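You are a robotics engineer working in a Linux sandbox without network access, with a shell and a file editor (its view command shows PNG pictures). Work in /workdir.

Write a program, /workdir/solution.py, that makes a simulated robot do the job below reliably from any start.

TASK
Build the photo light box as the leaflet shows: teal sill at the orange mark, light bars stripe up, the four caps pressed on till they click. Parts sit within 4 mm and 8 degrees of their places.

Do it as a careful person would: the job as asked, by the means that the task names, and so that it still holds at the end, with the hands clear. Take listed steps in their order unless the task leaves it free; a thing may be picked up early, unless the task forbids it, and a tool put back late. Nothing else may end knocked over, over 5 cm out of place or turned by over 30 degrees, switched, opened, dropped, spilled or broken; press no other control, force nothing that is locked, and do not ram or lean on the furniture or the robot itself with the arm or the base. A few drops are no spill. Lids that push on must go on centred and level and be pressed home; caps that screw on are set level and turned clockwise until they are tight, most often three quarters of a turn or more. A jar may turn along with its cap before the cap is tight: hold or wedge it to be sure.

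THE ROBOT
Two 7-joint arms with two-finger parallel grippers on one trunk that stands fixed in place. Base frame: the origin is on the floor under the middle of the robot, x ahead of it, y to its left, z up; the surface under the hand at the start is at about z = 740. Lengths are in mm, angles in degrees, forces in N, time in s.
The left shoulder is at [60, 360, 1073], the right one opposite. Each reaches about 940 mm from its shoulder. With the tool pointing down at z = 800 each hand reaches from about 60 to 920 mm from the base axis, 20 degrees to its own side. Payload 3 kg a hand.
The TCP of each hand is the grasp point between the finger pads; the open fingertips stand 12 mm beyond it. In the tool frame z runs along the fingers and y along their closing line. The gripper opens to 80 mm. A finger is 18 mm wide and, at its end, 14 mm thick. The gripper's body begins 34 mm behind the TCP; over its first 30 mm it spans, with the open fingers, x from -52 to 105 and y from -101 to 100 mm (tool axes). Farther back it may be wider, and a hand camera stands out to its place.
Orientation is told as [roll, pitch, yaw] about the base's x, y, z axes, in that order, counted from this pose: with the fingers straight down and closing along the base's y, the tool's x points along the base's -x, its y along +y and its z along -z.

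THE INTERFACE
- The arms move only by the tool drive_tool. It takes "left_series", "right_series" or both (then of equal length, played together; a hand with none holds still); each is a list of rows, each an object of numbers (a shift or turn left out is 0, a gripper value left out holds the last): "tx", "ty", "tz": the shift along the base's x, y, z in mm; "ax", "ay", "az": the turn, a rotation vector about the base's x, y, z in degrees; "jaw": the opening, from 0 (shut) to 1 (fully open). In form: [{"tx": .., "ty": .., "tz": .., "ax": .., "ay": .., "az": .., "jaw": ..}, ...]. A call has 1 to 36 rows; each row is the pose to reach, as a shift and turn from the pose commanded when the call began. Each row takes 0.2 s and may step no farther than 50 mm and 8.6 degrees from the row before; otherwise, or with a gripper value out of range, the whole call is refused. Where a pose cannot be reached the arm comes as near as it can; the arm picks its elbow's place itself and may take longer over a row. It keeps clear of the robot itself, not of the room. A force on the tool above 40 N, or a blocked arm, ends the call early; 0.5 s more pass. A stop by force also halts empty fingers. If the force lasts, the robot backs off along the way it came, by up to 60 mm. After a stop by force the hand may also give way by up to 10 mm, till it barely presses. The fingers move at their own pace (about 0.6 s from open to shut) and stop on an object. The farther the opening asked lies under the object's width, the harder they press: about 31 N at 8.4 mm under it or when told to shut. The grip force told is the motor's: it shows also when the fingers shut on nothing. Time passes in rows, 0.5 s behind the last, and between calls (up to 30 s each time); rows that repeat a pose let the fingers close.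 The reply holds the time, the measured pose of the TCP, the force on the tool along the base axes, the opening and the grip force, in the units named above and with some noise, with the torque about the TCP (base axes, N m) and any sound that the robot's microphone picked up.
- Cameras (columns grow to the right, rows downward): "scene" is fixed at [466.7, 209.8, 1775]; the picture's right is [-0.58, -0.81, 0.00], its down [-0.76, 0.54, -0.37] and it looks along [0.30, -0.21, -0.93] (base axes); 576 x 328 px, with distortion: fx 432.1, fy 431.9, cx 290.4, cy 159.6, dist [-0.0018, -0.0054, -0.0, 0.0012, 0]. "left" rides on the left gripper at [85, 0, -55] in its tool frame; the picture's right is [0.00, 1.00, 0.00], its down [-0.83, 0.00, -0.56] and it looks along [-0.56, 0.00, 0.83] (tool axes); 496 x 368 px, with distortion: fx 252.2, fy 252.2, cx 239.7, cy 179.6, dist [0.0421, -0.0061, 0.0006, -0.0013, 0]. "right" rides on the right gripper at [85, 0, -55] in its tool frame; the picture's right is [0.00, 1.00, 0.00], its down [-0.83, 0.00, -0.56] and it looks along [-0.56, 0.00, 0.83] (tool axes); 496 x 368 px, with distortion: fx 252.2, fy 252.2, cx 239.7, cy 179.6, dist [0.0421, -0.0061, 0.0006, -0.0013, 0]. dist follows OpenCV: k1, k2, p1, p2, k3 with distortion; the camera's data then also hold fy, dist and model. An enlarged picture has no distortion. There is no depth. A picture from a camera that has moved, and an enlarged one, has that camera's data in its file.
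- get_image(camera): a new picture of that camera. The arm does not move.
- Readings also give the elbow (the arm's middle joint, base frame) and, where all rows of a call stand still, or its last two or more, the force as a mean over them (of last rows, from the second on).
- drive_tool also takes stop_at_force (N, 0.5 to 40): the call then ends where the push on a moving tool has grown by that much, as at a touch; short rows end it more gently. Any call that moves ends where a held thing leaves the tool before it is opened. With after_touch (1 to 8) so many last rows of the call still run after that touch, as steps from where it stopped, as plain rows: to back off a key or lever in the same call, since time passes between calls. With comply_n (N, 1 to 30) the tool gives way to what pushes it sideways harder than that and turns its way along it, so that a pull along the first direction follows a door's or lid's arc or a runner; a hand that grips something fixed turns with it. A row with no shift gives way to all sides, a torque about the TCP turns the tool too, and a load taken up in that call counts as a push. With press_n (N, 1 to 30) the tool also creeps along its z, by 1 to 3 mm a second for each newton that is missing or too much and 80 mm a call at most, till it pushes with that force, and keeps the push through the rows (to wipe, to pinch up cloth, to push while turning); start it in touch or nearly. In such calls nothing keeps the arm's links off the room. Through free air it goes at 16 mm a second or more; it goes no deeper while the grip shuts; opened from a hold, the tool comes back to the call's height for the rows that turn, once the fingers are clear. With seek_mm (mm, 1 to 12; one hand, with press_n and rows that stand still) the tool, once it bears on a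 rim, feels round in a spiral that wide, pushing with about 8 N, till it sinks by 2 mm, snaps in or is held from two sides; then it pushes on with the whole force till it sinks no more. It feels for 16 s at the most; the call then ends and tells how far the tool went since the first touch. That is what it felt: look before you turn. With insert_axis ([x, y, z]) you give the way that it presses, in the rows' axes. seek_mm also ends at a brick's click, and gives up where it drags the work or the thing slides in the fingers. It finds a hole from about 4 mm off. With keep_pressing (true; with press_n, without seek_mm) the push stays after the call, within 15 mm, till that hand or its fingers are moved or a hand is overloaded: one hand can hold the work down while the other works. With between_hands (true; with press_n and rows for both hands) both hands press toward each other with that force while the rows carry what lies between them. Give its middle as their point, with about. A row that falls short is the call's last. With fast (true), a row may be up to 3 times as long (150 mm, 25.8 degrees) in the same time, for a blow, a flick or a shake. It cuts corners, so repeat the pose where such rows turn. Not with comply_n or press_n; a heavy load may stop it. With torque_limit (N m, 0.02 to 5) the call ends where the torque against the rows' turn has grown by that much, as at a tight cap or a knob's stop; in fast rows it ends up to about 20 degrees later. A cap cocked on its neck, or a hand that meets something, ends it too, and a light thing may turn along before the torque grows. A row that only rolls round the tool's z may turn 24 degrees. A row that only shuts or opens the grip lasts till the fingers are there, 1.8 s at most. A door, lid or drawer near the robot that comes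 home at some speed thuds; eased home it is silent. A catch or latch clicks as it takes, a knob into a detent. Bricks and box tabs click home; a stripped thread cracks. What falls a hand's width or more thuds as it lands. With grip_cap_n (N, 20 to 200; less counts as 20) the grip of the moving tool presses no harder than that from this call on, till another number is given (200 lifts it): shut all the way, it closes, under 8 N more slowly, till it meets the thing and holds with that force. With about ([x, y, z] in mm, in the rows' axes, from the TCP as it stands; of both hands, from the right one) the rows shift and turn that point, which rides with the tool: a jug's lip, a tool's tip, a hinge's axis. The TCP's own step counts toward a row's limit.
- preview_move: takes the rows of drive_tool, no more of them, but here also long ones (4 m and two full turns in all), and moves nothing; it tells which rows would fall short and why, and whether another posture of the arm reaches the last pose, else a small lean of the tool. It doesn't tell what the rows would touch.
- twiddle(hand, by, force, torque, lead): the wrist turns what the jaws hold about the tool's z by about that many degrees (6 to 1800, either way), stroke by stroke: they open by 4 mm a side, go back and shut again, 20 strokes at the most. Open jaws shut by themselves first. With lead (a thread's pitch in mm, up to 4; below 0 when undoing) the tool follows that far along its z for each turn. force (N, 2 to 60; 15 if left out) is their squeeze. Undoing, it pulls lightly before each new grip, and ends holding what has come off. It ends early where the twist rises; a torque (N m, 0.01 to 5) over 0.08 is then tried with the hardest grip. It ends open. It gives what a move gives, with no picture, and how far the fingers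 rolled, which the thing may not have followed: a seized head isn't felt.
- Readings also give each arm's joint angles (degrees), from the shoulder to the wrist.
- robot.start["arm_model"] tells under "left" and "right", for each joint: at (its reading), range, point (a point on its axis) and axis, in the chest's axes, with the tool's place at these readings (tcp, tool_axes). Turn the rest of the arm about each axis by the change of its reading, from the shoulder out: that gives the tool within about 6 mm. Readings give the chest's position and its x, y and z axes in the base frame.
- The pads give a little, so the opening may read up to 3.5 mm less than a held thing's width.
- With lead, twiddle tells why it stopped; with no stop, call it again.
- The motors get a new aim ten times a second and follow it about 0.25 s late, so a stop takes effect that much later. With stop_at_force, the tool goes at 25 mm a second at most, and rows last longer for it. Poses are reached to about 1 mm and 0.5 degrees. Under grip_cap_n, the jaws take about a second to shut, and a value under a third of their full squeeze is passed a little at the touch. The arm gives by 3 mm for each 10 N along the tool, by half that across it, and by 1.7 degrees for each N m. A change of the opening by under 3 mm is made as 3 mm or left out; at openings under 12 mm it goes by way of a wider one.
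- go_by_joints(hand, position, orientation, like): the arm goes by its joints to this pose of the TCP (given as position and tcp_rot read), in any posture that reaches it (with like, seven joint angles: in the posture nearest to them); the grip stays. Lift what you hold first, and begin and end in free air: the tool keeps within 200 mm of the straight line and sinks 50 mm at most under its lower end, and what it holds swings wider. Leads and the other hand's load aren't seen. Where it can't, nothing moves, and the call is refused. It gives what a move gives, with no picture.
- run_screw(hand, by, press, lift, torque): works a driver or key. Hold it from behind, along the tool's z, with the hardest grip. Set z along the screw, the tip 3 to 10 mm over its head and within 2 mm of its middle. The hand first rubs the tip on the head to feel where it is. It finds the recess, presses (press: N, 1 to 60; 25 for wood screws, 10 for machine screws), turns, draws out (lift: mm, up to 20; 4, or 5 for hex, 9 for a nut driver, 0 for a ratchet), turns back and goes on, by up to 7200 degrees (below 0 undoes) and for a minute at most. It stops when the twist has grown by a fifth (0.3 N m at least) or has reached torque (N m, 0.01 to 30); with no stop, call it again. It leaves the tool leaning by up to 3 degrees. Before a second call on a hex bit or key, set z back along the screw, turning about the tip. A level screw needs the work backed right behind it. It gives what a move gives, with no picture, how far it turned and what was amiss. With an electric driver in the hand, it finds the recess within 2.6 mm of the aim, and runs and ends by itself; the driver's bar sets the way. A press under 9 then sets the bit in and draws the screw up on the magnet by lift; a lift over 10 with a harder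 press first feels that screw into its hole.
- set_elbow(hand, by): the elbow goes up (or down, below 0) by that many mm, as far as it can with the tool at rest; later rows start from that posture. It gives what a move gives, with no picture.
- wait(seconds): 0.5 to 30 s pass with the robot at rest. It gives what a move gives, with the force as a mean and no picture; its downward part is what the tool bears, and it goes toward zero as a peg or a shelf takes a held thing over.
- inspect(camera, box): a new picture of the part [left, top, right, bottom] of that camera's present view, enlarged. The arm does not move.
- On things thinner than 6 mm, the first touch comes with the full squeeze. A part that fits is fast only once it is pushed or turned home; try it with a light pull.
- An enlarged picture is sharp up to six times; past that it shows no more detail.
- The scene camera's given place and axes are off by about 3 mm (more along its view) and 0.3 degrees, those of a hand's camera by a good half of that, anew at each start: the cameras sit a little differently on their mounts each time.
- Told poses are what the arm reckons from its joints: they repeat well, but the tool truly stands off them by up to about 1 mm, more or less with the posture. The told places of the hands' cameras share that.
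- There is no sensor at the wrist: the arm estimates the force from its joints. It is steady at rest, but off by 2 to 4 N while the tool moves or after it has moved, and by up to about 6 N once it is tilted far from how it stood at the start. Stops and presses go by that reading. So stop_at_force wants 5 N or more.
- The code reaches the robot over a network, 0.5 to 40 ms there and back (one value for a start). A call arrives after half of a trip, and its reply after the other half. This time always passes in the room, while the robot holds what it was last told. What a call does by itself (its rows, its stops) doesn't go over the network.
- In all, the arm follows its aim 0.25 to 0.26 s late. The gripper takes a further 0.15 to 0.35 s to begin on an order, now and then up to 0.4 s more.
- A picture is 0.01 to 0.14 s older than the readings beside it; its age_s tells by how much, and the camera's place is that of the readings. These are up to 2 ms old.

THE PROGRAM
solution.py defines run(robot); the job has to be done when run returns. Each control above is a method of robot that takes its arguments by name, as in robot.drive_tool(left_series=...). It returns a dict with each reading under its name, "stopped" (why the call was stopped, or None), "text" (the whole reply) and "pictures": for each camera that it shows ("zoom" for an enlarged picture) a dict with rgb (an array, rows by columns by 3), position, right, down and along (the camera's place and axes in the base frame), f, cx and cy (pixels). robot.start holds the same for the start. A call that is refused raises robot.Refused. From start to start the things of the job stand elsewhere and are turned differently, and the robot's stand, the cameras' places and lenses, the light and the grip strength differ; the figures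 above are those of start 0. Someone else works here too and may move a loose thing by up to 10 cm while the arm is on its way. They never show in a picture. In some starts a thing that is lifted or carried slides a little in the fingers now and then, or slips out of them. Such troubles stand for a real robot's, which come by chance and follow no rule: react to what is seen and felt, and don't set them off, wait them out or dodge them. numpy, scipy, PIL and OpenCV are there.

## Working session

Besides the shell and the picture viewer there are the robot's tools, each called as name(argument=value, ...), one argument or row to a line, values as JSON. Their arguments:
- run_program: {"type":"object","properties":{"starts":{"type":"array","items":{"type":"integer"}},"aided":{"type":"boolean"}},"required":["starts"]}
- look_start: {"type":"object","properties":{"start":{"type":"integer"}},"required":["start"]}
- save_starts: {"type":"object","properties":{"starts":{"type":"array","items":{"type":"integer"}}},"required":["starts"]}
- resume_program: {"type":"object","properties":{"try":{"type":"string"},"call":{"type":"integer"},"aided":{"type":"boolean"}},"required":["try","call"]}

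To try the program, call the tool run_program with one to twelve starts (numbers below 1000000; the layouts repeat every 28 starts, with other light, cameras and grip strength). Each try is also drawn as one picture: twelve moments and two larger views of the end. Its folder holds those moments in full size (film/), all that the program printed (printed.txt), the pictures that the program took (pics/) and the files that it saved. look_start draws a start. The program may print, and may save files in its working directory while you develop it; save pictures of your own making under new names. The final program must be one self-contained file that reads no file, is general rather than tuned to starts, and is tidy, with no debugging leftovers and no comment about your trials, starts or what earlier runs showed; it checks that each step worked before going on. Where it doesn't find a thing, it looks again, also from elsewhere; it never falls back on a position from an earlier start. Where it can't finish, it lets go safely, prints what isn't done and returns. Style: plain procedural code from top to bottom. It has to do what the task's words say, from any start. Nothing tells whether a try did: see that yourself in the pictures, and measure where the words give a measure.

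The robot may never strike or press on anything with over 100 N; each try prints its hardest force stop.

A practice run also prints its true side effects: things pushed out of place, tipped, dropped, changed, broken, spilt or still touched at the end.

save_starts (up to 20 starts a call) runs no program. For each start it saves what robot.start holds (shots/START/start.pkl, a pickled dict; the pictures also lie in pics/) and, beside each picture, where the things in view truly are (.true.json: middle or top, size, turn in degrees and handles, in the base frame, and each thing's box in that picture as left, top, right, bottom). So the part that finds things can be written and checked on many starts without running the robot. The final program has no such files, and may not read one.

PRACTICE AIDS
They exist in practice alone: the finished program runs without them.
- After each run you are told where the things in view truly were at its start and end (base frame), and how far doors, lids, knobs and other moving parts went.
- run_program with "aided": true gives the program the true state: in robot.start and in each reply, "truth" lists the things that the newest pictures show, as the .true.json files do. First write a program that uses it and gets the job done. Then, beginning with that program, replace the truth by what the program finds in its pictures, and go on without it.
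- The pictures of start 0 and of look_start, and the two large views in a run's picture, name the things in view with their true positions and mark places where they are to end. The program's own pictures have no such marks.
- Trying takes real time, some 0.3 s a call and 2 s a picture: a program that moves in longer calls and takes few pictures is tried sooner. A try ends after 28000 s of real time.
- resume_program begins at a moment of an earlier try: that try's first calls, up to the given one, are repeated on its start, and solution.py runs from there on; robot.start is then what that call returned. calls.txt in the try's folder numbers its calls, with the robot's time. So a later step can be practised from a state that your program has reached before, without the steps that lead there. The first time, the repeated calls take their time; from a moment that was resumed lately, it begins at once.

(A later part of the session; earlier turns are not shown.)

```bash
cd /workdir; cat src/d_arm.py src/e_lost.py
```

```text
# ---------------------------------------------------------------- the arms

HANDS = ("left", "right")
SIDE = dict(left=1, right=-1)
DOWN = pose(turn=(0, 180, 0))           # the tool pointing down, its camera on the -x side
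PAD = 3.2                               # the middle of the pads lies so far beyond the TCP
PAD_TIP = 8.8                           # and the fingertips so far beyond that
STRETCH_LIMIT = 712.0                   # from shoulder to wrist
TWIST_LIMIT = 158.0                     # the last joint, from the middle of its range
PALM = [block(23, 103, (-34, -60)), block(32, 103, (-60, -104)), block((-53, -30), 16, (-44, -84)),
        (pose((94, 0, -67), (0, -34, 0)), np.array([13.0, 14, 13]), False),
        (pose((56, 0, -84), (0, -22, 0)), np.array([32.0, 7, 6]), False),
        block(45, 45, (-104, -255)), block(28, 92, (-104, -160))]

S = SimpleNamespace()                   # what is known of the robot and the things in this run


class Trouble(Exception):
    """A step did not work out."""


def act(name, **arguments):
    try:
        reply = getattr(S.robot, name)(**arguments)
    except S.robot.Refused as refusal:
        raise Trouble(f"{name} was refused: {refusal}") from None
    if "left_position" in reply:
        S.now = reply
    S.heard += [text for text in reply["text"].splitlines() if text.startswith("heard")]
    return reply


def tool(hand):
    T = pose(S.now[hand + "_position"])
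    T[:3, :3] = Rotation.from_euler("xyz", S.now[hand + "_tcp_rot"], degrees=True).as_matrix()
    return T @ DOWN


def opening(hand):
    return S.now[hand + "_grip_width"]


def other_hand(hand):
    return HANDS[hand == "left"]


def thickness(part, in_hand):
    """How thick the part is between the pads."""
    half = KINDS[part.kind].solids[0][1]
    return 2 * half[np.abs(in_hand[1, :3]).argmax()] if part.kind in SLABS + BEAMS else KINDS[part.kind].width


def holding(hand, in_hand=None):
    return opening(hand) > max(thickness(S.held, S.held.in_hand if in_hand is None else in_hand) - 4, 1)


def finger_solids(width):
    return [solid for s in SIGNS for solid in (
        block(9.5, (s * (width / 2 - 1), s * (width / 2 + 14.5)), (-6, 12)),
        block(11, (s * (width / 2 + 5), s * (width / 2 + 21)), (-6, -16)),
        block(11, (s * (width / 2 + 8), s * (width / 2 + 27)), (-16, -34)))]


def posture(hand, tools):
    """For tool poses, with the elbow up: the arm's stretch, the last joint's twist, the wrist and the forearm."""
    z = tools[:, :3, 2]
    hub = tools[:, :3, 3] - 207 * z - S.shoulder[hand]
    forearm = unit(hub)
    for _ in range(3):
        outward = unit(forearm - dot(forearm, z) * z)
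        wrist = hub - 88 * outward
        span, way = norm(wrist), unit(wrist)
        dip = np.arccos(np.clip((393 ** 2 + span ** 2 - 327 ** 2) / (786 * span), -1, 1))[:, None] + 0.21
        forearm = np.cos(dip) * way + np.sin(dip) * unit(way[:, 2:] * way - UP)
    x = tools[:, :3, 0]
    twist = np.degrees(np.arctan2(dot(np.cross(outward, x), z), -dot(outward, x)))[:, 0]
    return span, wrap(twist + 45 * SIDE[hand]), wrist + S.shoulder[hand], way


def arm_boxes(hand, tools, solids):
    """The boxes of the solids that ride on the tool, and of the wrist and forearm, at these tool poses."""
    _, _, wrist, way = posture(hand, tools)
    link = np.tile(np.eye(4), (len(tools), 1, 1))
    along = unit(way - 0.2 * UP)
    across = unit(np.cross(UP, along))
    link[:, :3] = np.stack([along, across, np.cross(along, across), wrist - 90 * along], -1)
    poses = np.concatenate([tools[:, None] @ np.array([s[0] for s in solids]), link[:, None]], 1)
    return poses, np.array([s[1] for s in solids] + [(155, 75, 58)])


def part_solids(leave_out=()):
    return [solid for part in S.parts if not (part.lost or any(part is other for other in (S.held, *leave_out)))
            for solid in moved(part.at, KINDS[part.kind].solids)]


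def carried(hand):
    return moved(S.held.in_hand, KINDS[S.held.kind].solids) if S.held and hand == S.busy else []


def clearance(hand, tools, width, load=(), leave_out=()):
    """How far the arm and its load stay from everything else at each of these tool poses."""
    other = other_hand(hand)
    poses, halves = arm_boxes(other, (parking(other) if other == S.busy else tool(other))[None], PALM)
    room = S.furniture + part_solids(leave_out) + [(at, half + 15, False) for at, half in zip(poses[0], halves)]
    return gaps(*arm_boxes(hand, np.array(tools), PALM + finger_solids(width) + list(load)), room)


def in_reach(hand, tools, spare=0.0):
    span, twist, _, _ = posture(hand, np.array(tools))
    return (span < STRETCH_LIMIT - spare) & (np.abs(twist) < TWIST_LIMIT - spare)


def drawn_in(hand, T):
    """The pose, shifted toward the shoulder as far as it takes to be well in reach."""
    inward = pose(4 * unit((S.shoulder[hand] - T[:3, 3]) * (1, 1, 0)))
    while posture(hand, T[None])[0][0] > STRETCH_LIMIT - 8:
        T = inward @ T
    return T


def coordinates(hand, T):
    """Place, tilt and yaw of a tool pose; the yaw is counted the way that the wrist can turn."""
    axis = np.cross(-UP, T[:3, 2])
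    tilt = unit(axis) * np.degrees(np.arctan2(norm(axis), -T[2, 2]))
    _, twist, _, way = posture(hand, T[None])
    about = np.degrees(np.arctan2(way[0, 1], way[0, 0])) + twist[0] - 45 * SIDE[hand]
    return np.r_[T[:3, 3], tilt[:2], about + wrap(yaw_of(pose(turn=-tilt) @ T @ DOWN) - about)]


def between(hand, start, end, step, eased=True):
    """Tool poses from start to end, at most step mm apart."""
    a, b = coordinates(hand, start), coordinates(hand, end)
    rows = max(norm(b[:3] - a[:3]) / step, (norm(b[3:5] - a[3:5]) + abs(b[5] - a[5])) / min(8, step), 0.5)
    count = int(np.ceil(rows * 1.3 if eased else rows))
    t = np.arange(1, count + 1) / count
    t = t - 0.045 * np.sin(2 * np.pi * t) if eased else t
    return [pose(c[:3], (c[3], c[4], 0)) @ flat((0, 0, 0), c[5]) @ DOWN for c in a + t[:, None] * (b - a)]


def drive(hand, poses, **options):
    """Takes the tool through the poses; tells why it stopped early, if it did."""
    start = tool(hand)
    for first in range(0, len(poses), 36):
        rows = [dict(zip(("tx", "ty", "tz", "ax", "ay", "az"),
                         map(float, np.r_[T[:3, 3] - start[:3, 3], turn_of(T @ inv(start))])))
                for T in poses[first:first + 36]]
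        reply = act("drive_tool", **{hand + "_series": rows}, **options)
        if S.held and not holding(S.busy):
            raise Trouble(f"the {S.held.kind} slipped out of the fingers")
        if reply["stopped"]:
            return reply["stopped"]
        start = poses[first:first + 36][-1]
    return None


def shift(hand, by, step, **options):
    start = tool(hand)
    return drive(hand, between(hand, start, pose(by) @ start, step, eased=False), **options)


def rest():
    act("wait", seconds=0.5)


def set_opening(hand, width):
    act("drive_tool", **{hand + "_series": [dict(jaw=float(np.clip(width / 80, 0, 1)))] * 2})


def follow(hand, stops, step):
    """Moves through free air by way of these poses."""
    poses = [tool(hand)]
    for stop in stops:
        poses += between(hand, poses[-1], stop, step) + [stop]
    stopped = drive(hand, poses[1:])
    if stopped:
        raise Trouble(f"the {hand} arm was stopped: {stopped}")
    if norm(tool(hand)[:3, 3] - stops[-1][:3, 3]) > 12 or norm(turn_of(inv(stops[-1]) @ tool(hand))) > 4:
        raise Trouble(f"the {hand} arm fell short")


def route(hand, goal):
    """The poses by way of which the hand gets to the goal with room to spare."""
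    start, width, load = tool(hand), opening(hand), carried(hand)
    ends = clearance(hand, [start, goal], width, load)
    options = [[goal]]
    for height in np.arange(max(start[2, 3], goal[2, 3]), 1200, 30):
        over = [drawn_in(hand, raised(T, height - T[2, 3])) for T in (start, goal)]
        options.append([over[0], over[1], goal])
    best, least = None, -np.inf
    for stops in options:
        poses = [start]
        for stop in stops:
            poses += between(hand, poses[-1], stop, 12, eased=False)
        poses = np.array(poses)
        wanted = np.full(len(poses), 22.0)
        for end, gap in zip((start, goal), ends):
            aside = norm(poses[:, :2, 3] - end[:2, 3]) + 2 * norm(poses[:, :3, 0] - end[:3, 0]) * 50
            wanted = np.minimum(wanted, gap - 1.5 + 0.25 * aside)
        spare = (clearance(hand, poses, width, load) - wanted).min()
        spare = min(spare, STRETCH_LIMIT + 4 - posture(hand, poses[1:])[0].max())
        if spare > least:
            best, least = stops, spare
        if spare >= 0:
            break
    if least < -12:
        raise Trouble(f"the {hand} hand has no free way")
    return best


def parking(hand):
    return flat(S.shoulder[hand], 15 * SIDE[hand]) @ pose((590, 0, 0)) @ DOWN


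def twisted(hand):
    return abs(S.now[hand + "_joint angles"][2]) > 25


def park(hand):
    """Takes a hand out of the way, and sets its arm upright again."""
    follow(hand, route(hand, parking(hand)), 42)
    if twisted(hand):
        act("go_by_joints", hand=hand, position=[float(v) for v in parking(hand)[:3, 3]],
            orientation=[0, 0, 15 * SIDE[hand]], like=[-15, 12, 0, 105, 0, 62, 0])
    if hand == S.busy:
        S.busy = None


def travel(hand, goal):
    if S.busy == other_hand(hand):
        park(S.busy)
    S.busy = hand
    follow(hand, route(hand, goal), 30 if S.held else 42)


def align(hand, goal, points, tolerance):
    """Creeps up on a tool pose till these points of the tool are level with their places to the tolerance."""
    for attempt in range(10):
        now = tool(hand)
        error = put(goal, points) - put(now, points)
        turn = turn_of(goal @ inv(now))
        if norm(error[:, :2]).max() < tolerance * (1 + attempt / 8) and abs(error[:, 2].mean()) < 1 and norm(turn) < 0.7:
            return
        middle = put(now, points).mean(0)
        turn = turn * (1 if norm(turn) > 0.45 else UP * (len(points) > 1))
        step = pose(middle + error.mean(0), turn) @ pose(-middle) @ now
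        if drive(hand, between(hand, now, step, 10, eased=False) + [step]):
            raise Trouble(f"the {hand} arm was stopped while lining up")


# ---------------------------------------------------------------- finding a part again, however it lies

LOOK_ALIKE = [("diffuser", "roof", "base"), ("backdrop", "bar", "plinth"), ("post",) + SLABS + BEAMS]
OVER = pose(turn=(180, 0, 0))
# Parts that are known by a patch on one face: the patch's colour and its shape.
MARKS = dict(plinth=[("plinth", drum(24, (21.9, 22)))],
             bar=[("bar", block(40, 3, (9.9, 10))), ("diffuser", block(58, 6, (0, 0.1)))])


def region_of(view, solid):
    region = np.zeros(view["image"].shape[:2], np.uint8)
    cv2.fillConvexPoly(region, cv2.convexHull(project(view, corners([solid], 2)).round().astype(np.int32)), 1)
    return region > 0


def evidence(view, part, colour):
    """For each pixel, how much it speaks for the part. A post is known by its streaks, any other by a colour."""
    if colour in view:
        return view[colour]
    scale = view["f"] / (view["eye"][2, 3] - TABLE)
    if part.kind == "post":
        gx, gy = (slope.mean(2) for slope in slopes(view, 0.7))
        signs = np.dstack([gx * gx - gy * gy, 2 * gx * gy]) / (gx * gx + gy * gy + 25 ** 2)[..., None]
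    else:
        signs = 2 * colour_mask(view, colour).astype(np.float32) - 1
        spot = put(inv(S.bench), on_plane(view, np.indices(signs.shape[::-1]).T, TABLE))[:, 0].reshape(signs.shape)
        signs[(spot < S.front - 70) | (spot > S.back + 60)] = 0
    alike = next((names for names in LOOK_ALIKE if colour in names[:3]), ()) + (part.kind, "post")
    for other in S.parts:
        for solid in moved(other.at, KINDS[other.kind].solids) if not other.lost else ():
            region = region_of(view, solid)
            if other.kind in alike:
                signs[region] = 0
            elif part.kind != "post":
                signs[region] = np.maximum(signs[region], -0.15)
    for solid in moved(view["tool"], finger_solids(view["opening"])):
        signs[region_of(view, solid)] = 0
    signs[[0, -1]] = signs[:, [0, -1]] = 0
    view[colour] = cv2.GaussianBlur(signs, (0, 0), (2.0 if part.kind == "post" else 1.0) * scale)
    return view[colour]


def skin(solid, count):
    """Points spread evenly over a solid about its middle, and their normals."""
    _, half, is_round = solid
    spots = 2 * ((np.arange(count)[:, None] * (0.8192, 0.6710, 0.5497) + 0.37) % 1) - 1
    axis = np.searchsorted(np.cumsum(1 / half) / (1 / half).sum(), (np.arange(count) + 0.5) / count)
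    normals = np.eye(3)[axis] * np.sign(spots)
    spots = np.where(normals != 0, normals, spots)
    if is_round:
        spots[:, :2] = unit(spots[:, :2]) * np.abs(spots[:, :2]).max(1, keepdims=True)
        normals[axis < 2] = spots[axis < 2] * (1, 1, 0)
    return spots * half, normals


def agreement(view, signs, name, mark, poses):
    """From -1 to 1, how well the evidence agrees with a solid of the part at each of these poses of its middle."""
    middles, turns = poses[:, :3, 3], poses[:, :3, :3]
    ray = unit(view["eye"][:3, 3] - middles)
    if name == "post":
        axis = middles[:, None] + np.linspace(-58, 58, 10)[:, None] * turns[:, None, :, 2]
        side = np.cross(ray, turns[:, :, 2])
        x, y = unit(np.diff(project(view, axis[:, [0, -1]]), axis=1)).transpose(2, 0, 1)
        streaks = [dot(sample(signs, project(view, axis + offset * unit(side)[:, None])),
                       np.dstack([y * y - x * x, -2 * x * y])).mean((1, 2)) for offset in (-8, -3, 3, 8)]
        return (np.min(streaks, 0) + np.mean(streaks, 0) / 3) * np.minimum(4 * norm(side), 1)
    points, normals = skin(mark, 150)
    offset = (mark[0] - KINDS[name].solids[0][0])[:3, 3]
    facing = np.maximum(ray[:, None] @ turns @ normals.T, 0)[:, 0] * (normals @ offset >= 0)
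    seen = sample(signs, project(view, middles[:, None] + (points + offset) @ turns.transpose(0, 2, 1)))
    return (facing * seen).sum(1) / np.sqrt(facing.sum(1) * 75 + 1)


def rough_poses(part, views, near, radius, colour, mark):
    """Some poses, within a radius of a point, at which the part explains the pictures well."""
    random = np.random.default_rng(0)
    at, half, is_round = KINDS[part.kind].solids[0]
    signs = [evidence(view, part, colour) for view in views]
    room, found, many = S.furniture[:-1] + part_solids([part]), [], 12000
    tries = np.tile(np.eye(4), (many, 1, 1))
    tilts = np.radians(random.choice([0, 0, 0, 0, 20, 45, 70, 80, 90, 90, 90], many))
    tries[:, :3, :3] = Rotation.from_euler("ZXZ", np.c_[random.uniform(0, 7, many), tilts,
                                                        random.integers(0, 4, many) * np.pi / 2]).as_matrix()
    tries = tries @ OVER if mark[0][2, 3] < at[2, 3] else tries
    heights = TABLE + np.abs(tries[:, 2, :3]) @ half + random.exponential(22, many)
    for k, view in enumerate(views):
        odds = norm(signs[k]) ** 2 if part.kind == "post" else np.maximum(signs[k], 0)
        pixels = np.c_[np.nonzero(odds + 1)[::-1]]
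        odds = (odds.ravel().astype(float) + 1e-6) * (norm(on_plane(view, pixels, heights.mean()) - near) < 2 * radius + 200)
        picks = pixels[random.choice(len(odds), len(heights[k::len(views)]), p=odds / odds.sum())]
        tries[k::len(views), :3, 3] = on_plane(view, picks, heights[k::len(views), None])

    def shape(poses):
        return poses[:, :3, :3] * half @ poses[:, :3, :3].transpose(0, 2, 1)

    def merit(poses):
        score = np.mean([agreement(view, s, part.kind, mark, poses) for view, s in zip(views, signs)], 0)
        score -= 0.05 * (norm((poses[:, :3, 3] - near)[:, :2]) / radius) ** 4
        for other in found:
            apart, unlike = norm(poses[:, :3, 3] - other[:3, 3]), norm(norm(shape(poses) - shape(other[None])))
            score -= apart < half.max() if is_round else apart + unlike < half.max() / 2
        best = np.argsort(-score)[:400]
        gap = gaps(poses[best, None], half[None] * (0.8 if is_round else 1), room)
        return best[np.argsort(0.01 * np.maximum(np.abs(gap) - 4, 0) - score[best])]

    for _ in range(2 if is_round or part.kind in MARKS else 3):
        poses = tries
        for size in 0.78 ** np.arange(14):
            best = merit(poses)[:int(15 + 120 * size)]
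            noise = random.normal(size=(1200, 6)) * random.uniform(0.2, 1.3, (1200, 1)) * size
            noise[:len(best)] = 0
            poses = poses[np.resize(best, 1200)]
            poses[:, :3, 3] += noise[:, :3] * (3 + half.max() / 10)
            poses[:, :3, :3] = poses[:, :3, :3] @ Rotation.from_rotvec(noise[:, 3:] * 0.25).as_matrix()
        found.append(poses[0])
    return [T @ inv(at) for T in found]


def ways_to_lie(name, at):
    """Poses that are hard to tell from this one by colour alone."""
    middle, _, is_round = KINDS[name].solids[0]
    centre = at @ middle
    level = pose(centre[:3, 3])
    level[:3, :3] = np.c_[centre[:3, 0], unit(np.cross(UP, centre[:3, 0])), np.zeros(3)]
    level[:3, 2] = np.cross(level[:3, 0], level[:3, 1])
    poses = [centre, centre @ OVER]
    if is_round:
        level = pose(centre[:3, 3])
        poses += [level, level @ OVER] + [level @ flat((0, 0, 0), yaw) @ pose(turn=(0, 90, 0)) for yaw in range(0, 360, 45)]
    elif name in BEAMS + ("sill",):
        poses += [level @ pose(turn=(roll, 0, 0)) for roll in range(-90, 270, 30)]
    elif name == "post":
        poses = [T @ pose(z * UP) for T in poses for z in (-12, -4, 4, 12)]
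        if abs(centre[2, 2]) > 0.7:
            poses += [pose((*centre[:2, 3], z)) @ middle for z in (FELT - 4, TABLE + DECK)]
        poses = [T @ flat((0, 0, 0), yaw) for T in poses for yaw in (0, 45)]
    lowest = dict(post=-0.7, bar=-2, cap=-2, plinth=-2).get(name, -0.01)
    return [T @ inv(middle) for T in poses if T[2, 2] > lowest]


def marks_of(name):
    return MARKS.get(name, [(name, KINDS[name].solids[0])])


def telltale(part, views, at):
    """How well that shows which tells this pose from like ones: a post's pin, any other part's colours."""
    if part.kind == "post":
        return fit(views, pin_outline, at, np.full(6, 0.3))[1]
    middle = (at @ KINDS[part.kind].solids[0][0])[None]
    return np.mean([agreement(view, evidence(view, part, colour), part.kind, mark, middle)[0]
                    for view in views for colour, mark in marks_of(part.kind)])


def best_fit(part, views, guess):
    """The best fit of the part near a guess, in a pose that none of its like takes up; and its merit."""
    kind = KINDS[part.kind]
    middle, half, is_round = kind.solids[0]
    search = np.r_[4, 4, 4, np.minimum(np.degrees(4 / np.sqrt(half @ half - half ** 2)), 20)]
    search[5] *= kind.turns < 24
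    fits = [fit(views, kind.outline, T, search, search, middle) for T in ways_to_lie(part.kind, guess)]
    others = part_solids([other for other in S.parts if other.kind != part.kind])
    room = gaps(np.array([[T @ middle] for T, _ in fits]), half[None] * (0.7 if is_round else 1), S.furniture[:1] + others)
    return max(((T, (support + 0.3 * telltale(part, views, T)) * (gap > -4)) for (T, support), gap in zip(fits, room)),
               key=lambda f: f[1])


def looks_at(point, subjects, margin, turns):
    """For each set of points, pictures of it from the sides that these turns of the hand give."""
    views = []
    for turn in turns:
        hand = overlook(point, turn + 10 * (S.attempt % 2))
        views.append([picture(hand, [], points, margin) for points in subjects])
    return list(zip(*views))


def find_again(part):
    """Looks for a lost part, first about its last place, then on the trays and between them."""
    kind = KINDS[part.kind]
    spots = sorted([tray_middle(name) for name in TRAYS] + [S.base.at[:3, 3]], key=lambda s: norm(s - part.at[:3, 3]))
    found = []
    for near, radius in [(np.r_[part.at[:2, 3], TABLE], 130)] + [(spot, 220) for spot in spots]:
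        views, = looks_at(near, [near + ring(radius, 0, 12)[:, :3]], 20, (0, 70, 140))
        guesses = [best_fit(part, views, T)[0] for colour, mark in marks_of(part.kind)
                   for T in rough_poses(part, views, near, radius, colour, mark)]
        if norm(part.origin[:2, 3] - near[:2]) < radius:
            guesses.append(best_fit(part, views, part.origin)[0])
        closer = looks_at(near, [corners(moved(T, kind.solids)) for T in guesses], 15, (140, 70, 0))
        found += [best_fit(part, views, T) for views, T in zip(closer, guesses)]
        at, merit = max(found, key=lambda f: f[1])
        if merit > 0.55:
            break
    if merit < 0.42:
        raise Trouble(f"the {part.kind} was not found")
    part.at, part.lost, part.spread = at, False, np.array([3, 3, 2, 2, 2, 2.0 * (kind.turns < 24)])


def find_base_again():
    """Looks for the base after it has been moved; what stands on it has gone along."""
    for turn in (0, 45, 90, 135):
        hand = overlook(S.base.at[:3, 3], turn)
        for at in sightings(hand, picture(hand, S.parts), "base")[:1]:
            at = flat((*at[:2, 3], S.base.at[2, 3]), yaw_of(at))
            for part in placed(*KINDS):
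                part.at = at @ inv(S.base.at) @ part.at
            S.base.at, S.base.lost = at, False
            return
    raise Trouble("the base was not found")
```

```bash
cd /workdir; cat src/e_look.py; cat dev/force.py dev/x9.py dev/x7.py dev/x8.py dev/hooks.py
```

```text
# ---------------------------------------------------------------- looking

MOUNT = pose((85, 0, -55), (0, -33.82, 0)) @ flat((0, 0, 0), 90)       # a hand's camera in the tool frame
FINGER_EDGES = np.vstack([rows for s in SIGNS for rows in (
    line((9, s * 9.45, -4.5), (9, s * 9.45, 7.5), 12), line((9, s * 3, 9.5), (9, s * 9.5, 9.5), 6),
    line((-9, s * 3, -5.6), (-9, s * 9, -5.6), 6), line((9, s * 3, -5.6), (9, s * 9, -5.6), 6))])
ON_TABLE = np.array([1.0, 1, 0, 0, 0, 1])


def as_view(shot):
    eye = pose(shot["position"])
    eye[:3, :3] = Rotation.from_matrix(np.c_[shot["right"], shot["down"], shot["along"]]).as_matrix()
    return dict(image=shot["rgb"].astype(np.float32), eye=eye, f=shot["f"], cx=shot["cx"], cy=shot["cy"],
                dist=shot.get("dist"))


def foreseen(hand, T):
    """The view that the hand's camera has at that tool pose."""
    return dict(S.lens[hand], eye=T @ S.mount[hand])


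def cover(hand, T, subjects):
    """All that may hide the subjects from the hand's camera at that tool pose."""
    load = [] if any(part is S.held for part in subjects) else carried(hand)
    return S.holders + part_solids(subjects) + moved(T, finger_solids(opening(hand)) + load)


def picture(hand, subjects, points=None, margin=0.0):
    """A new picture of some parts, enlarged as far as these points and a margin about them allow."""
    view = foreseen(hand, tool(hand))
    size = np.array(view["image"].shape[1::-1])
    low, high = np.zeros(2), size * 1.0
    if points is not None:
        pixels = project(view, points)
        border = margin * view["f"] / norm(points - view["eye"][:3, 3])[:, None]
        low, high = np.clip((pixels - border).min(0), 0, size), np.clip((pixels + border).max(0), 0, size)
    half = size / 2 * np.clip(((high - low) / size).max(), 1 / 6, 1)
    if half[0] > 0.45 * size[0]:
        view = as_view(act("get_image", camera=hand)["pictures"][hand])
    else:
        middle = np.clip((low + high) / 2, half, size - half)
        box = [int(v) for v in np.r_[middle - half, middle + half].round()]
        view = as_view(act("inspect", camera=hand, box=box)["pictures"]["zoom"])
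    T = view["eye"] @ inv(MOUNT)
    T[:3, 3] = S.now[hand + "_position"]
    return dict(view, tool=T, eye=T @ S.mount[hand], opening=opening(hand), cover=cover(hand, T, subjects))


def corners(solids, grow=0.0):
    signs = np.array([(i, j, k) for i in SIGNS for j in SIGNS for k in SIGNS])
    return np.vstack([put(at, signs * (half + grow)) for at, half, _ in solids])


def viewpoint(hand, near, points, subjects, slab=None, shun=None):
    """A tool pose near the given one and turned alike, from which most of the points are to be seen.

    slab: the pose of a thin plate that must not be seen edge on; shun: a pose to keep well aside from.
    """
    steps = (0, -30, 30, -60, 60, -100, 100)
    shifts = np.array([(x, y, z) for x in steps for y in steps for z in (0, 25, 50, 90)], float)
    shifts = shifts[np.argsort(norm(shifts), kind="stable")]
    poses = np.array([pose(s + S.attempt % 3 * np.array([-8, 8, 12])) @ near for s in shifts])
    usable = in_reach(hand, poses, 2) & (clearance(hand, poses, opening(hand), carried(hand)) > 10)
    if slab is not None:
        usable &= np.abs((inv(slab) @ poses @ S.mount[hand])[:, 1, 3]) > 25
    if shun is not None:
        ray = unit(points.mean(0) - (shun @ S.mount[hand])[:3, 3])
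        usable &= norm(np.cross(poses[:, :3, 3] - shun[:3, 3], ray)) > 55
    best, most = None, -np.inf
    for T, length in zip(poses[usable], norm(shifts[usable])):
        if 1 - length / 400 < most:
            break
        view = foreseen(hand, T)
        seen = inside(view, project(view, points), 18)
        seen[seen] = ~hidden(view["eye"][:3, 3], points[seen], cover(hand, T, subjects), 1.5)
        if seen.mean() - length / 400 > most:
            best, most = T, seen.mean() - length / 400
    if best is None:
        raise Trouble(f"the {hand} hand has no place to look from")
    return best


def nearest_hand(point):
    return min(S.hands, key=lambda hand: norm(point - S.shoulder[hand]))


def heading(hand, point):
    return np.degrees(np.arctan2(*(point - S.shoulder[hand])[1::-1]))


def overlook(point, turn, back=110, height=340):
    """Takes a hand, turned by that much, to where it sees the table about a point from well above."""
    hand = S.busy if S.held else nearest_hand(point)
    facing = flat(point * (1, 1, 0), heading(hand, point) - turn * SIDE[hand])
    travel(hand, drawn_in(hand, facing @ pose((-back, 0, TABLE + height)) @ DOWN))
    if opening(hand) < 75 and not S.held:
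        set_opening(hand, 80)
    rest()
    return hand


# ---------------------------------------------------------------- finding the things

def colour_mask(view, name, gain=1.0):
    """Where the picture has the colour of that kind of part; a gain over 1 makes up for glare."""
    image = cv2.GaussianBlur(view["image"], (0, 0), 0.7)
    bright = image[image.min(2) >= np.percentile(image.min(2), 97)].mean(0)
    hue, strength, light = cv2.split(cv2.cvtColor(image * (bright.mean() / bright).astype(np.float32) / 255,
                                                  cv2.COLOR_RGB2HSV))
    light, strength = light / (bright.mean() / 255), gain * strength
    return dict(base=(hue > 12) & (hue < 36) & (strength > 0.64) & (light > 0.45),
                rail=(hue > 188) & (hue < 232) & (strength > 0.36) & (light > 0.6 - 0.45 * (strength - 0.36)),
                bar=(hue > 43) & (hue < 70) & (strength > 0.42) & (light > 0.45),
                backdrop=(light < 0.33) & (hue > 150), diffuser=(strength < 0.14) & (light > 0.58),
                sill=(hue > 160) & (hue < 192) & (strength > 0.45),
                cap=(((hue < 9) & (strength > 0.45)) | ((hue > 338) & (strength > 0.27))) & (light > 0.2),
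                plinth=(hue > 212) & (hue < 250) & (strength > 0.4) & (light < 0.65),
                roof=(strength < 0.14) & (light > 0.66))[name].astype(np.uint8)


def on_plane(view, pixels, z):
    lens = np.array([[view["f"], 0, view["cx"]], [0, view["f"], view["cy"]], [0, 0, 1]])
    dist = None if view["dist"] is None else np.array(view["dist"], float)
    rays = cv2.undistortPoints(np.array(pixels, float).reshape(-1, 1, 2), lens, dist)[:, 0]
    rays = np.c_[rays, np.ones(len(rays))] @ view["eye"][:3, :3].T
    return view["eye"][:3, 3] + rays * ((z - view["eye"][2, 3]) / np.minimum(rays[:, 2:], -1e-3))


# The patch of colour that gives a part away: its height on the part and the ranges of its length and width.
PATCHES = dict(base=(DECK, (85, 120), (3, 45)), rail=(8, (150, 195), (14, 42)), bar=(10, (66, 95), (2, 14)),
               sill=(20, (115, 170), (1, 50)), cap=(9, (12, 36), (9, 27)), plinth=(22, (36, 68), (32, 60)),
               roof=(8, (150, 190), (108, 145)))
TILTS = dict(plinth=15, roof=3)         # how such a part leans where it lies over a tray's edge


def patches(view, name):
    """Rough poses for the parts of a kind, from the patches of their colour."""
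    height, lengths, widths = PATCHES[name]
    found = []
    for gain in (1, 1.2, 1.45, 1.75, 0.85):
        for contour in cv2.findContours(colour_mask(view, name, gain), cv2.RETR_LIST, cv2.CHAIN_APPROX_NONE)[0]:
            if len(contour) < 10:
                continue
            points = on_plane(view, contour, KINDS[name].rest + height)[:, :2]
            middle, (length, width), yaw = cv2.minAreaRect(points.astype(np.float32))
            if width > length:
                length, width, yaw = width, length, yaw + 90
            at = flat((*middle, KINDS[name].rest), yaw)
            poses = [at @ flat((0, s * (87 + width / 2), 0), s * 90) for s in SIGNS] if name == "base" else [at]
            if lengths[0] < length < lengths[1] and widths[0] < width < widths[1]:
                found += [T for T in poses if all(norm((T - other)[:3, 3]) > 6 for other in found)]
    return found


def marked(view, at):
    """Whether the base, if it stands at that pose, is more orange where its mark should be than beside it."""
    pixels = project(view, put(at, [[(x, y, DECK) for y in range(-45, 46, 5)] for x in (-91, -83)]))
    warmth = sample(view["image"], pixels) @ (1, 0, -1)
    return np.median((warmth[0] - warmth[1]) * inside(view, pixels[0], 1)) > 15


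def sightings(hand, view, name):
    """The poses at which the picture shows parts of a kind, the clearest first."""
    found = []
    for guess in patches(view, name):
        if hidden(view["eye"][:3, 3], guess[None, :3, 3], S.leaflet, 0)[0]:
            continue
        close = picture(hand, S.parts, corners(moved(guess, KINDS[name].solids)), 15)
        top = pose(PATCHES[name][0] * UP)
        search = np.array([8, 8, 0, 0, 0, 4 * (KINDS[name].turns < 24)])
        at, support = fit([close], KINDS[name].outline, guess, search + (0, 0, 2, 0, 0, 0), search)
        for yaw in range(0, 360, 45) if name in TILTS and support < 0.82 else ():
            tilted = guess @ top @ pose(-2 * UP, put(flat((0, 0, 0), yaw), (TILTS[name], 0, 0))) @ inv(top)
            search = np.array([5, 5, 2, TILTS[name] / 3, TILTS[name] / 3, search[5]])
            other, better = fit([close], KINDS[name].outline, tilted, search, search, top)
            if better > support:
                at, support = other, better
        if support > 0.5 and (name != "base" or marked(close, at)):
            found.append((support, at))
    found = [at for _, at in sorted(found, key=lambda f: -f[0])]
    return [at for k, at in enumerate(found) if all(norm((at - other)[:2, 3]) > 12 for other in found[:k])]


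def tray_outline(name):
    (x0, x1), (y0, y1) = TRAYS[name]["x"], TRAYS[name]["y"]
    return fixed([rectangle((x1 - x0) / 2 - 6, (y1 - y0) / 2 - 6, 0, (40, 40), 6, ((x0 + x1) / 2, (y0 + y1) / 2))])


def find_tray(hand, view, name):
    """A tray's pose, from the two parts in its first rests and from its rim."""
    beams = sorted(sightings(hand, view, name)[:2], key=lambda at: norm(at[:2, 3]))
    guesses = []
    for at in beams:
        at = flat((*at[:2, 3], FELT), yaw_of(at) + 90)
        at = at if at[:2, 0] @ at[:2, 3] > 0 else at @ flat((0, 0, 0), 180)
        guesses += [at @ pose((-x, -y, 0)) for _, x, y in TRAYS[name]["holds"][:2]]
    agreed = [a for a in guesses[:2] for b in guesses[2:] if norm(a[:3, 3] - b[:3, 3]) < 12]
    fits = [fit([view], tray_outline(name), guess, 2 * ON_TABLE, 3 * ON_TABLE) for guess in agreed or guesses]
    tray, support = max(fits, key=lambda f: f[1], default=(None, 0))
    return tray if agreed or support > 0.55 else None


def add_part(name, at, lost=False):
    """Enters a part; its spread tells how far it may lie from where it is thought to be."""
    tilt, height = dict(plinth=(6, 3), roof=(3, 3)).get(name, (0.2, 0.4))
    spread = (6, 4, 0.4, 4.5, 0.2, 1.5) if name in SLABS else (6, 6, height, tilt, tilt, 1.5 * (KINDS[name].turns < 24))
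    part = SimpleNamespace(kind=name, at=at, origin=at, spread=np.array(spread), lost=lost, in_hand=None, place=None)
    S.parts.append(part)
    return part


def add_tray(name, tray):
    """Enters a tray, its holders and the parts to be expected in them."""
    S.trays[name] = tray
    S.furniture += moved(tray, [block(TRAYS[name]["x"], TRAYS[name]["y"], (-8, 0.5))])
    for held, x, y in TRAYS[name]["holds"]:
        at = tray @ flat((x, y, 0), 90)
        S.holders += moved(at, holder_solids(held))
        S.furniture += moved(at, holder_solids(held))
        add_part(held, raised(at, KINDS[held].rest - FELT + S.base.at[2, 3] - TABLE))


def missing(part):
    part.lost = True
    return Trouble(f"the {part.kind} is not where it was")


def placed(*names):
    return [part for part in S.parts if part.kind in names and part.place is not None]


def loose(name):
    return [part for part in S.parts if part.kind == name and part.place is None]


def tray_middle(name):
    return put(S.trays[name], (np.mean(TRAYS[name]["x"]), np.mean(TRAYS[name]["y"]), 0))


def survey():
    """Finds the base and the two trays, and from them where the leaflet stands."""
    for bearing in (20, -20, 50, -50, 0, 35, -35, 70, -70):
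        hand = overlook(put(flat((0, 0, TABLE), bearing), (760, 0, 0)), 25 * S.attempt)
        view = picture(hand, S.parts)
        for name in TRAYS:
            tray = None if name in S.trays else find_tray(hand, view, name)
            if tray is not None:
                S.trays[name] = tray
        for at in sightings(hand, view, "base")[:1] if S.base is None else ():
            S.base = add_part("base", at)
        if S.base and len(S.trays) == 2:
            break
    else:
        raise Trouble("the base and the two trays were not all found")
    forward = unit(sum(tray[:3, 0] for tray in S.trays.values()))
    S.bench = flat((0, 0, TABLE), np.degrees(np.arctan2(forward[1], forward[0])))
    rims = put(inv(S.bench), corners([solid for name, tray in S.trays.items() for solid in moved(
        tray, [block(TRAYS[name]["x"], TRAYS[name]["y"], 0)])]))
    S.front, S.back = rims[:, 0].min(), rims[:, 0].max()
    leaflet = S.bench @ pose((S.back + 10, 0, 0), (0, 28, 0))
    S.furniture += moved(leaflet, [block((0, 100), 900, (0, 340))])
    S.leaflet = moved(leaflet, [block((50, 100), 900, (0, 340))])
    S.hands = [hand for hand in HANDS if norm((S.base.at[:3, 3] - S.shoulder[hand])[:2]) < 900
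               or any(hand == nearest_hand(tray_middle(name)) for name in TRAYS)]


def take_stock(name):
    """Looks at a tray once more, for its exact place and for the parts that lie loose on it."""
    wanted = TRAYS[name]["loose"]
    for turn in (0, 90, 45):
        hand = overlook(tray_middle(name), turn)
        view = picture(hand, S.parts)
        if not loose(name):
            tray = find_tray(hand, view, name)
            add_tray(name, S.trays[name] if tray is None else tray)
        for lying, count in wanted.items():
            for at in sightings(hand, view, lying) if len(loose(lying)) < count else ():
                if len(loose(lying)) < count and all(norm(part.at[:2, 3] - at[:2, 3]) > 14 for part in loose(lying)):
                    add_part(lying, at if lying in TILTS else flat((*at[:2, 3], S.base.at[2, 3] + 8), yaw_of(at)))
        if all(len(loose(lying)) == count for lying, count in wanted.items()):
            return
    for lying, count in wanted.items():
        while len(loose(lying)) < count:
            add_part(lying, pose(tray_middle(name)), lost=True)


def calibrate(hand):
    """Finds how the hand's camera sits, from its own fingers and from the base seen from three sides."""
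    looks = []
    for turn in (160, 80, 0):
        facing = flat(S.base.at[:3, 3], heading(hand, S.base.at[:3, 3]) - turn * SIDE[hand])
        travel(hand, drawn_in(hand, facing @ pose((-35, 0, 255)) @ DOWN))
        set_opening(hand, 80)
        view = picture(hand, [S.base], corners(moved(S.base.at, [block(95, 95, (DECK, DECK))])), 6)
        at, support = fit([view], KINDS["base"].outline, S.base.at, (8, 8, 6, 0.5, 0.5, 3), (10, 10, 5, 0, 0, 2))
        if support < 0.5 or any(norm(at[:2, 3] - T[:2, 3]) > 16 for _, _, T in looks):
            raise missing(S.base)
        looks.append((view, KINDS["base"].outline, at))
    rows = FINGER_EDGES + np.sign(FINGER_EDGES) * (0, opening(hand) / 2, 0, 0, 0, 0)
    views = [dict(picture(hand, [], put(tool(hand), rows[s * rows[:, 1] > 0, :3]), 8), cover=[]) for s in SIGNS]
    at, support = fit(views, fixed([rows]), views[0]["tool"], (4, 4, 4, 0.4, 0.4, 0.4), (5, 5, 5, 0, 0, 0))
    looks += [(view, fixed([rows]), at) for view in views if support > 0.4]
    matches = []
    for index, (view, outline, at) in enumerate(looks):
        points = edge_points(view, outline, at)
        offset, clear = nearest_edges(points, 0.4)
        matches.append((view, points["rows"], points["pixels"] + offset[:, None] * points["across"], points["across"],
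                        np.sqrt(clear) / max(points["scale"] / 4, 1), index < 3))

    def misfit(x):
        base = flat((*looks[2][2][:2, 3], TABLE), yaw_of(looks[2][2])) @ pose(x[6:9], x[9:12])
        errors = [x / np.r_[3, 3, 3, 0.3, 0.3, 0.3, 9, 9, 1.5, 0.2, 0.2, 3, np.full(9, 0.2)]]
        for index, (view, rows, pixels, across, weight, on_base) in enumerate(matches):
            at = pose(x[12 + 3 * index:15 + 3 * index]) @ base if on_base else view["tool"]
            seen = project(dict(view, eye=view["tool"] @ MOUNT @ pose(x[:3], x[3:6])), put(at, rows[:, :3]))
            error = dot(seen - pixels, across)[:, 0] * weight
            errors.append(error / np.sqrt(1 + np.abs(error)))
        return np.concatenate(errors), base

    x = least_squares(lambda x: misfit(x)[0], np.zeros(21)).x
    S.mount[hand] = MOUNT @ pose(x[:3], x[3:6])
    base = misfit(x)[1]
    S.base.at = flat(base[:3, 3], yaw_of(base))


DEV.arm=None; DEV.rng=None; DEV.times={}; DEV.odds={}; DEV.seed=0; DEV.rows=(2,16)
_act2=act
def act(name,**a):
    key=S.busy and S.busy+'_series'
    if DEV.arm is not None and name=='drive_tool' and S.held and list(a)==[key] and len(a[key])>3 and 'tx' in a[key][0]:
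        rows=a[key]; k=DEV.arm
        if k>=len(rows): DEV.arm-=len(rows); return _act2(name,**a)
        DEV.arm=None; rows=rows[:k+2]
        for r in rows[max(k-3,0):]: r['jaw']=min(1,(KINDS[S.held.kind].width+6)/80)
        _act2(name,**{key:rows}); log('FORCED DROP',S.held.kind,k,DEV.calls)
        return _act2(name,**{key:[dict(jaw=0)]*2})
    return _act2(name,**a)
_seat2=seat
def seat(plan):
    if DEV.rng is None: DEV.rng=np.random.default_rng(int(abs(S.base.at[0,3]*1000))%100000+DEV.seed)
    p=plan.part
    if getattr(p,'dropped',0)<DEV.times.get(p.kind,1) and DEV.rng.random()<DEV.odds.get(p.kind,0):
        p.dropped=getattr(p,'dropped',0)+1; DEV.arm=int(DEV.rng.integers(*DEV.rows))
    try: _seat2(plan)
    finally: DEV.arm=None
DEV.save=1; DEV.odds=dict(backdrop=1,diffuser=1,sill=1,rail=0.8,bar=0.8); DEV.last='bar'
def job(robot):
    begin(robot); persist(park_both); persist(survey)
    for hand in S.hands: persist(calibrate,hand)
    for name in TRAYS: persist(take_stock,name)
    for name,places in STEPS:
        for place in sorted(places,key=lambda place:-norm((S.base.at@place)[:2,3])):
            try: persist(install,name,place)
            except Trouble as t:
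                print('GAVE UP',name,t); log('== gave up',DEV.calls)
                if name in('post','rail','bar') or S.held: return
        if name==DEV.last: break
    park_both(); print('END')
def persist(step,*arguments):
    stuck=0
    for S.attempt in range(5):
        try:
            if S.attempt: back_off()
            if S.base and S.base.lost: find_base_again()
            return step(*arguments)
        except Trouble as trouble:
            log('PRINT again',trouble); last=trouble; stuck+='no hand' in str(trouble)
            if stuck: break
    raise last
DEV.save=2
DEV.save=1
def remaining():
    for name,places in STEPS:
        for place in sorted(places,key=lambda place:-norm((S.base.at@place)[:2,3])):
            if not any(norm((p.place-place)[:3,3])<1 for p in placed(name)): yield name,place
def job(robot):
    t=robot.wait(seconds=0.5)['time']; best=None
    for l in open('/workdir/dev/resume.txt').read().strip().split('\n'):
        path,n=l.split(); path='/workdir/runs/'+path
        d=os.path.dirname(path); c=int(path.split('_')[-1][:-4])
        tc=float([x for x in open(d+'/calls.txt') if x.split()[0]==str(c)][0].split()[1])
        if best is None or abs(tc+1-t)<best[0]: best=(abs(tc+1-t),path,int(n),c)
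    log('RESUME',best); restore(robot,best[1]); DEV.calls+=1; rest()
    for name,place in list(remaining())[:best[2]]:
        try: persist(install,name,place)
        except Trouble as t: print('GAVE UP',name,t); log('== gave up',DEV.calls); return
    park_both(); print('END')

# ======== dev hooks
import pickle, time, sys, os, traceback
np.set_printoptions(precision=2, suppress=True, linewidth=200)
DEV=SimpleNamespace(n=0, calls=0, save=1, truth=[])
_fit=fit
NAME=dict(base='light box base',plinth='show plinth',post='grooved post',backdrop='backdrop panel',diffuser='diffuser panel',sill='front sill',rail='side rail',bar='light bar',cap='corner cap',roof='diffuser roof')
CZ=dict(base=22,plinth=11,post=79.5,backdrop=52.5,diffuser=52.5,sill=14,rail=4,bar=5,cap=7,roof=13)
_print=print
def log(*a,**k):
    with open('log.txt','a') as f: _print(*a,file=f,**k)
def print(*a,**k):
    log('PRINT',*a); _print(DEV.calls,*[str(x)[:130] for x in a],**k)
def slim(v): return dict({k:x for k,x in v.items() if isinstance(k,str)},image=v['image'].astype(np.uint8))
def state(): return dict({k:v for k,v in vars(S).items() if k not in('robot','now','lens')},plan=None)
def draw_fit(views,outline,T):
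    ims=[]
    for v in views:
        im=np.clip(v['image'],0,255).astype(np.uint8).copy()
        p=edge_points(v,outline,T)
        if len(p['pixels']):
            o,cl=nearest_edges(p,0.4); ok=cl*np.exp(-0.5*(o/(1.8*max(0.5,0.12*p['scale'])))**2)>0.4
            for u,k in zip(p['pixels'],ok): cv2.circle(im,(int(round(u[0]*16)),int(round(u[1]*16))),14,(0,255,0) if k else (255,0,255),-1,cv2.LINE_AA,4)
        ims.append(im)
    return np.hstack([i[:min(len(j) for j in ims)] for i in ims])[...,::-1]
def fit(views, outline, guess, spread, search=None, pivot=np.eye(4)):
    T,s=_fit(views,outline,guess,spread,search,pivot)
    fr=sys._getframe(1); fr=fr.f_back if fr.f_code.co_name.startswith('<') else fr
    who=fr.f_code.co_name
    if who=='best_fit' or (who=='follow_slide' and s<0.3 and len(fr.f_locals['slides'])>1): return T,s
    DEV.n+=1; c=inv(guess@pivot)@T@pivot
    log(f'  fit{DEV.n} {who} sup {s:.2f} at {T[:3,3]} d {c[:3,3]} {turn_of(c)}')
    if DEV.save:
        cv2.imwrite(f'fit{DEV.n:03d}.jpg',draw_fit(views,outline,T))
        pickle.dump(dict(views=[slim(v) for v in views],guess=guess,spread=spread,search=search,who=who,T=T,held=S.held,piv=pivot,kind=[k for k in KINDS if KINDS[k].outline is outline]),open(f'fit{DEV.n:03d}.pkl','wb')) if DEV.save==2 else None
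    return T,s
_act=act
def act(name, **a):
    DEV.calls+=1; r=_act(name,**a)
    if 'left_position' in r and name not in('inspect','get_image'):
        open('joints.txt','a').write(f"{DEV.calls} {name} "+' '.join(f"{r[h+'_position']} {r[h+'_tcp_rot']} {r[h+'_joint angles']} {r[h+'_force']} {r[h+'_grip_width']}" for h in HANDS if h==S.busy)+'\n')
    if r.get('stopped'): log('  STOP',DEV.calls,r['stopped'].split('; the commanded')[0])
    if 'truth' in r and name in('inspect','get_image'):
        tr=r['truth']; tr=tr['things'] if isinstance(tr,dict) else tr; DEV.truth+=tr
        open('truth.txt','a').write(f"{DEV.calls} fit{DEV.n+1} t{r.get('time')} held {S.held.kind if S.held else None}: "+'; '.join(f"{t['name']} {t['centre']} {t['yaw']} {t['tilt']}" for t in tr)+'\n')
    for l in r['text'].split('\n'):
        if any(w in l for w in('sound','click','thud','short','heard')): log('  TEXT',DEV.calls,l)
    return r
def checkpoint(tag):
    d=state(); d['lens']={h:dict(slim(v),image=np.zeros(v['image'].shape,np.uint8)) for h,v in S.lens.items()}
    pickle.dump(d,open(f'state_{DEV.calls}.pkl','wb')); log('== checkpoint',tag,'call',DEV.calls,'t',S.now['time'])
def restore(robot,path):
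    vars(S).update(pickle.load(open(path,'rb'))); S.robot=robot; S.now=robot.start
    DEV.calls=int(path.split('_')[-1][:-4])
    if 'left_position' not in S.now: rest()
_fetch=fetch
def fetch(plan):
    log('PLAN' if plan.place is not None else 'SHIFT',plan.part.kind,plan.hand,round(plan.cost,1),plan.way.lean,plan.way.pads[:3,3],plan.skew,getattr(plan,'fall',0)); _fetch(plan)
_lower=lower
def lower(hand,depth,force):
    r=_lower(hand,depth,force)
    if getattr(DEV,'aim',None) is not None and S.held: log('   lowered',put(inv(DEV.aim)@tool(hand)@S.held.in_hand,KINDS[S.held.kind].tips).ravel(),S.now[hand+'_force'])
    return r
_insert=insert
def insert(plan,aim):
    DEV.aim=aim
    try:
        ok=_insert(plan,aim)
        if not ok: picture(plan.hand,[],put(tool(plan.hand)@plan.part.in_hand,KINDS[plan.part.kind].tips),25); log('   MISS',DEV.calls)
        return ok
    finally: DEV.aim=None
_install=install
def install(name,place):
    _install(name,place); checkpoint(name)
_looks_at=looks_at
def looks_at(*a):
    r=_looks_at(*a); DEV.looks.append((a,[[slim(v) for v in vs] for vs in r])); return r
_find_again=find_again
def find_again(part):
    DEV.looks=[]; DEV.truth=[]; before=pickle.dumps((state(),part)); c=DEV.calls; t=time.time(); checkpoint('lost '+part.kind)
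    try: _find_again(part); m=put(part.at,CZ[part.kind]*UP); tr=min([u for u in DEV.truth if u['name']==NAME[part.kind]],key=lambda u:norm(u['centre']-m),default=None); log('FOUND',part.kind,m,'tilt',round(tilt_of(part.at)),f'{time.time()-t:.0f}s',tr and ('err',m-tr['centre'],tr['tilt'])); checkpoint('found '+part.kind)
    finally: pickle.dump(dict(before=before,looks=DEV.looks,truth=DEV.truth,found=None if part.lost else part.at),open(f'lost_{c}_{part.kind}.pkl','wb'))
job=_run=run
def run(robot):
    try: job(robot)
    except Exception as e:
        log(traceback.format_exc()); _print('CRASH',repr(e))
        act('get_image',camera='scene')
        for h in HANDS: act('get_image',camera=h)
_salvage=salvage
def salvage(plan):
    w=plan.way; T=plan.part.at@grip_of(w)
    log('GRAB',plan.part.kind,plan.hand,f'cost {plan.cost:.0f} skew {w.skew} lean {w.lean} depth {w.depth} rise {w.rise:.0f} upright {w.upright} open {w.opening:.0f} tooltilt {180-tilt_of(T):.0f} edge',(plan.part.at@w.edge)[:3,3],'call',DEV.calls); _salvage(plan); log('SALVAGED',DEV.calls)
_hand_over=hand_over
def hand_over(grip):
    log('HANDOVER',S.busy,DEV.calls); _hand_over(grip); log('  handed',opening(S.busy))
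_choose=choose
def choose(parts,place):
    t=time.time()
    try: return _choose(parts,place)
    finally:
        if time.time()-t>5: log(f'  choose took {time.time()-t:.0f}s')
```

```bash
cd /workdir; ls; ls runs | tail -30; ls dev; ls start0/pics; cat dev/build.sh dev/sum.sh dev/sub.py dev/grab_test.py; cat /tmp/e2.py
```

```text
dev
m.png
m0.png
m1.png
m2.png
o1.txt
o2.txt
pics
runs
shots
solution.py
src
start0
019_start5
020_start7
021_start0
021_start1
021_start10
021_start2
021_start3
021_start5
021_start6
021_start8
022_start29
022_start32
022_start33
022_start35
022_start38
022_start44
022_start46
022_start6
023_start0
023_start1
024_start32
025_start38
026_start44
027_start32
028_start56
028_start57
028_start58
028_start59
028_start60
028_start61
bias.py
build.sh
bundle.py
callpics.py
corner.py
corr.pkl
drops.py
dropview.py
errs.py
fm.py
force.py
grab_test.py
grabs.sh
hooks.py
inhand.py
lost_test.py
lostview.py
lt2.py
lt3.py
map.py
mini.py
missview.py
mont.py
pics.py
plan_test.py
recal.py
recall.py
resume.txt
rim.py
shape.py
shift_test.py
slides.py
src_bak1
src_bak2
sub.py
sum.sh
t1.py
t2.py
t3.py
t4.py
t5.py
t6.py
t7.py
t8.py
top_test.py
topview.py
vis0.py
x1.py
x2.py
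x3.py
x4.py
x5.py
x6.py
x7.py
x8.py
x9.py
y1.py
000_left.json
000_left.png
000_right.json
000_right.png
000_scene.json
000_scene.png
#!/bin/bash
cd /workdir; cat src/*.py > solution.py
for f in "$@"; do cat $f >> solution.py; done
python3 -c "import runpy;assert 'run' in runpy.run_path('solution.py');print('built')"
python3 -m pyflakes solution.py 2>/dev/null | grep -v "redefinition\|imported but" | head
#!/bin/bash
for d in /workdir/runs/$1_*; do echo "== $(basename $d)"; grep -E "PRINT|MISS|FOUND|FORCED|SHIFT|GRAB|SALVAGED|HANDOVER|handed|took|Traceback|Error|passed its limit" $d/log.txt | sed -e 's/PRINT //' -e 's/Trying again: //' -e 's/array//g' | grep -v "slipped out" | cut -c1-150 | uniq -c | sed 's/^ *1 //'; done
def sub(path, old, new):
    s=open(path).read(); assert s.count(old)==1,(path,old,s.count(old)); open(path,'w').write(s.replace(old,new))
def cut(path, start, end, new):
    s=open(path).read(); a=s.index(start); b=s.index(end,a) if end else len(s); open(path,'w').write(s[:a]+new+s[b:])
exec(open('/workdir/dev/errs.py').read().split('def truths')[0])
import time
def show(plan):
    if not np.isfinite(plan.cost): return 'none'
    w=plan.way; T=plan.part.at@grip_of(w)
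    return f'{plan.action.__name__} {getattr(plan,"skew",0)} {plan.hand} cost {plan.cost:.0f} lean {w.lean} '+(f'skew {w.skew} depth {w.depth} rise {w.rise:.0f} upright {w.upright} open {w.opening:.0f}' if hasattr(w,'depth') else '')+f' tooltilt {180-tilt_of(T):.0f}'
def load_state(f):
    vars(S).update(pickle.load(open(f,'rb'))); S.now={}; S.busy=None; S.attempt=0
    for h in HANDS:
        T=parking(h); S.now[h+'_position']=T[:3,3]; S.now[h+'_tcp_rot']=[0,0,15*SIDE[h]]; S.now[h+'_grip_width']=80
if __name__=='__main__':
  for f in sys.argv[1:]:
    load_state(f)
    name,places=next((n,p) for n,p in STEPS if len(placed(n))<len(p) and any(q.spread[0]==3 for q in loose(n)))
    part=[q for q in loose(name) if q.spread[0]==3][0]; place=sorted(places,key=lambda place:-norm((S.base.at@place)[:2,3]))[len(placed(name))]
    t=time.time()
    try: r=show(choose([part],place))
    except Trouble as e: r=str(e)
    print(f,name,f'tilt {tilt_of(part.at):.0f}',r,f'{time.time()-t:.0f}s',flush=True)
exec(open('/workdir/dev/grab_test.py').read().split("if __name__")[0])
import glob
for f in sorted(glob.glob(sys.argv[1]+'/state_*.pkl'),key=lambda f:int(f.split('_')[-1][:-4])):
    load_state(f)
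    todo=[(n,p) for n,ps in STEPS for p in sorted(ps,key=lambda place:-norm((S.base.at@place)[:2,3]))[len(placed(n)):]]
    if not todo: continue
    name,place=todo[0]; t=time.time(); pl=choose(loose(name),place); print(name,show(pl),pl.way.pads[:3,3],f'{time.time()-t:.1f}')
```

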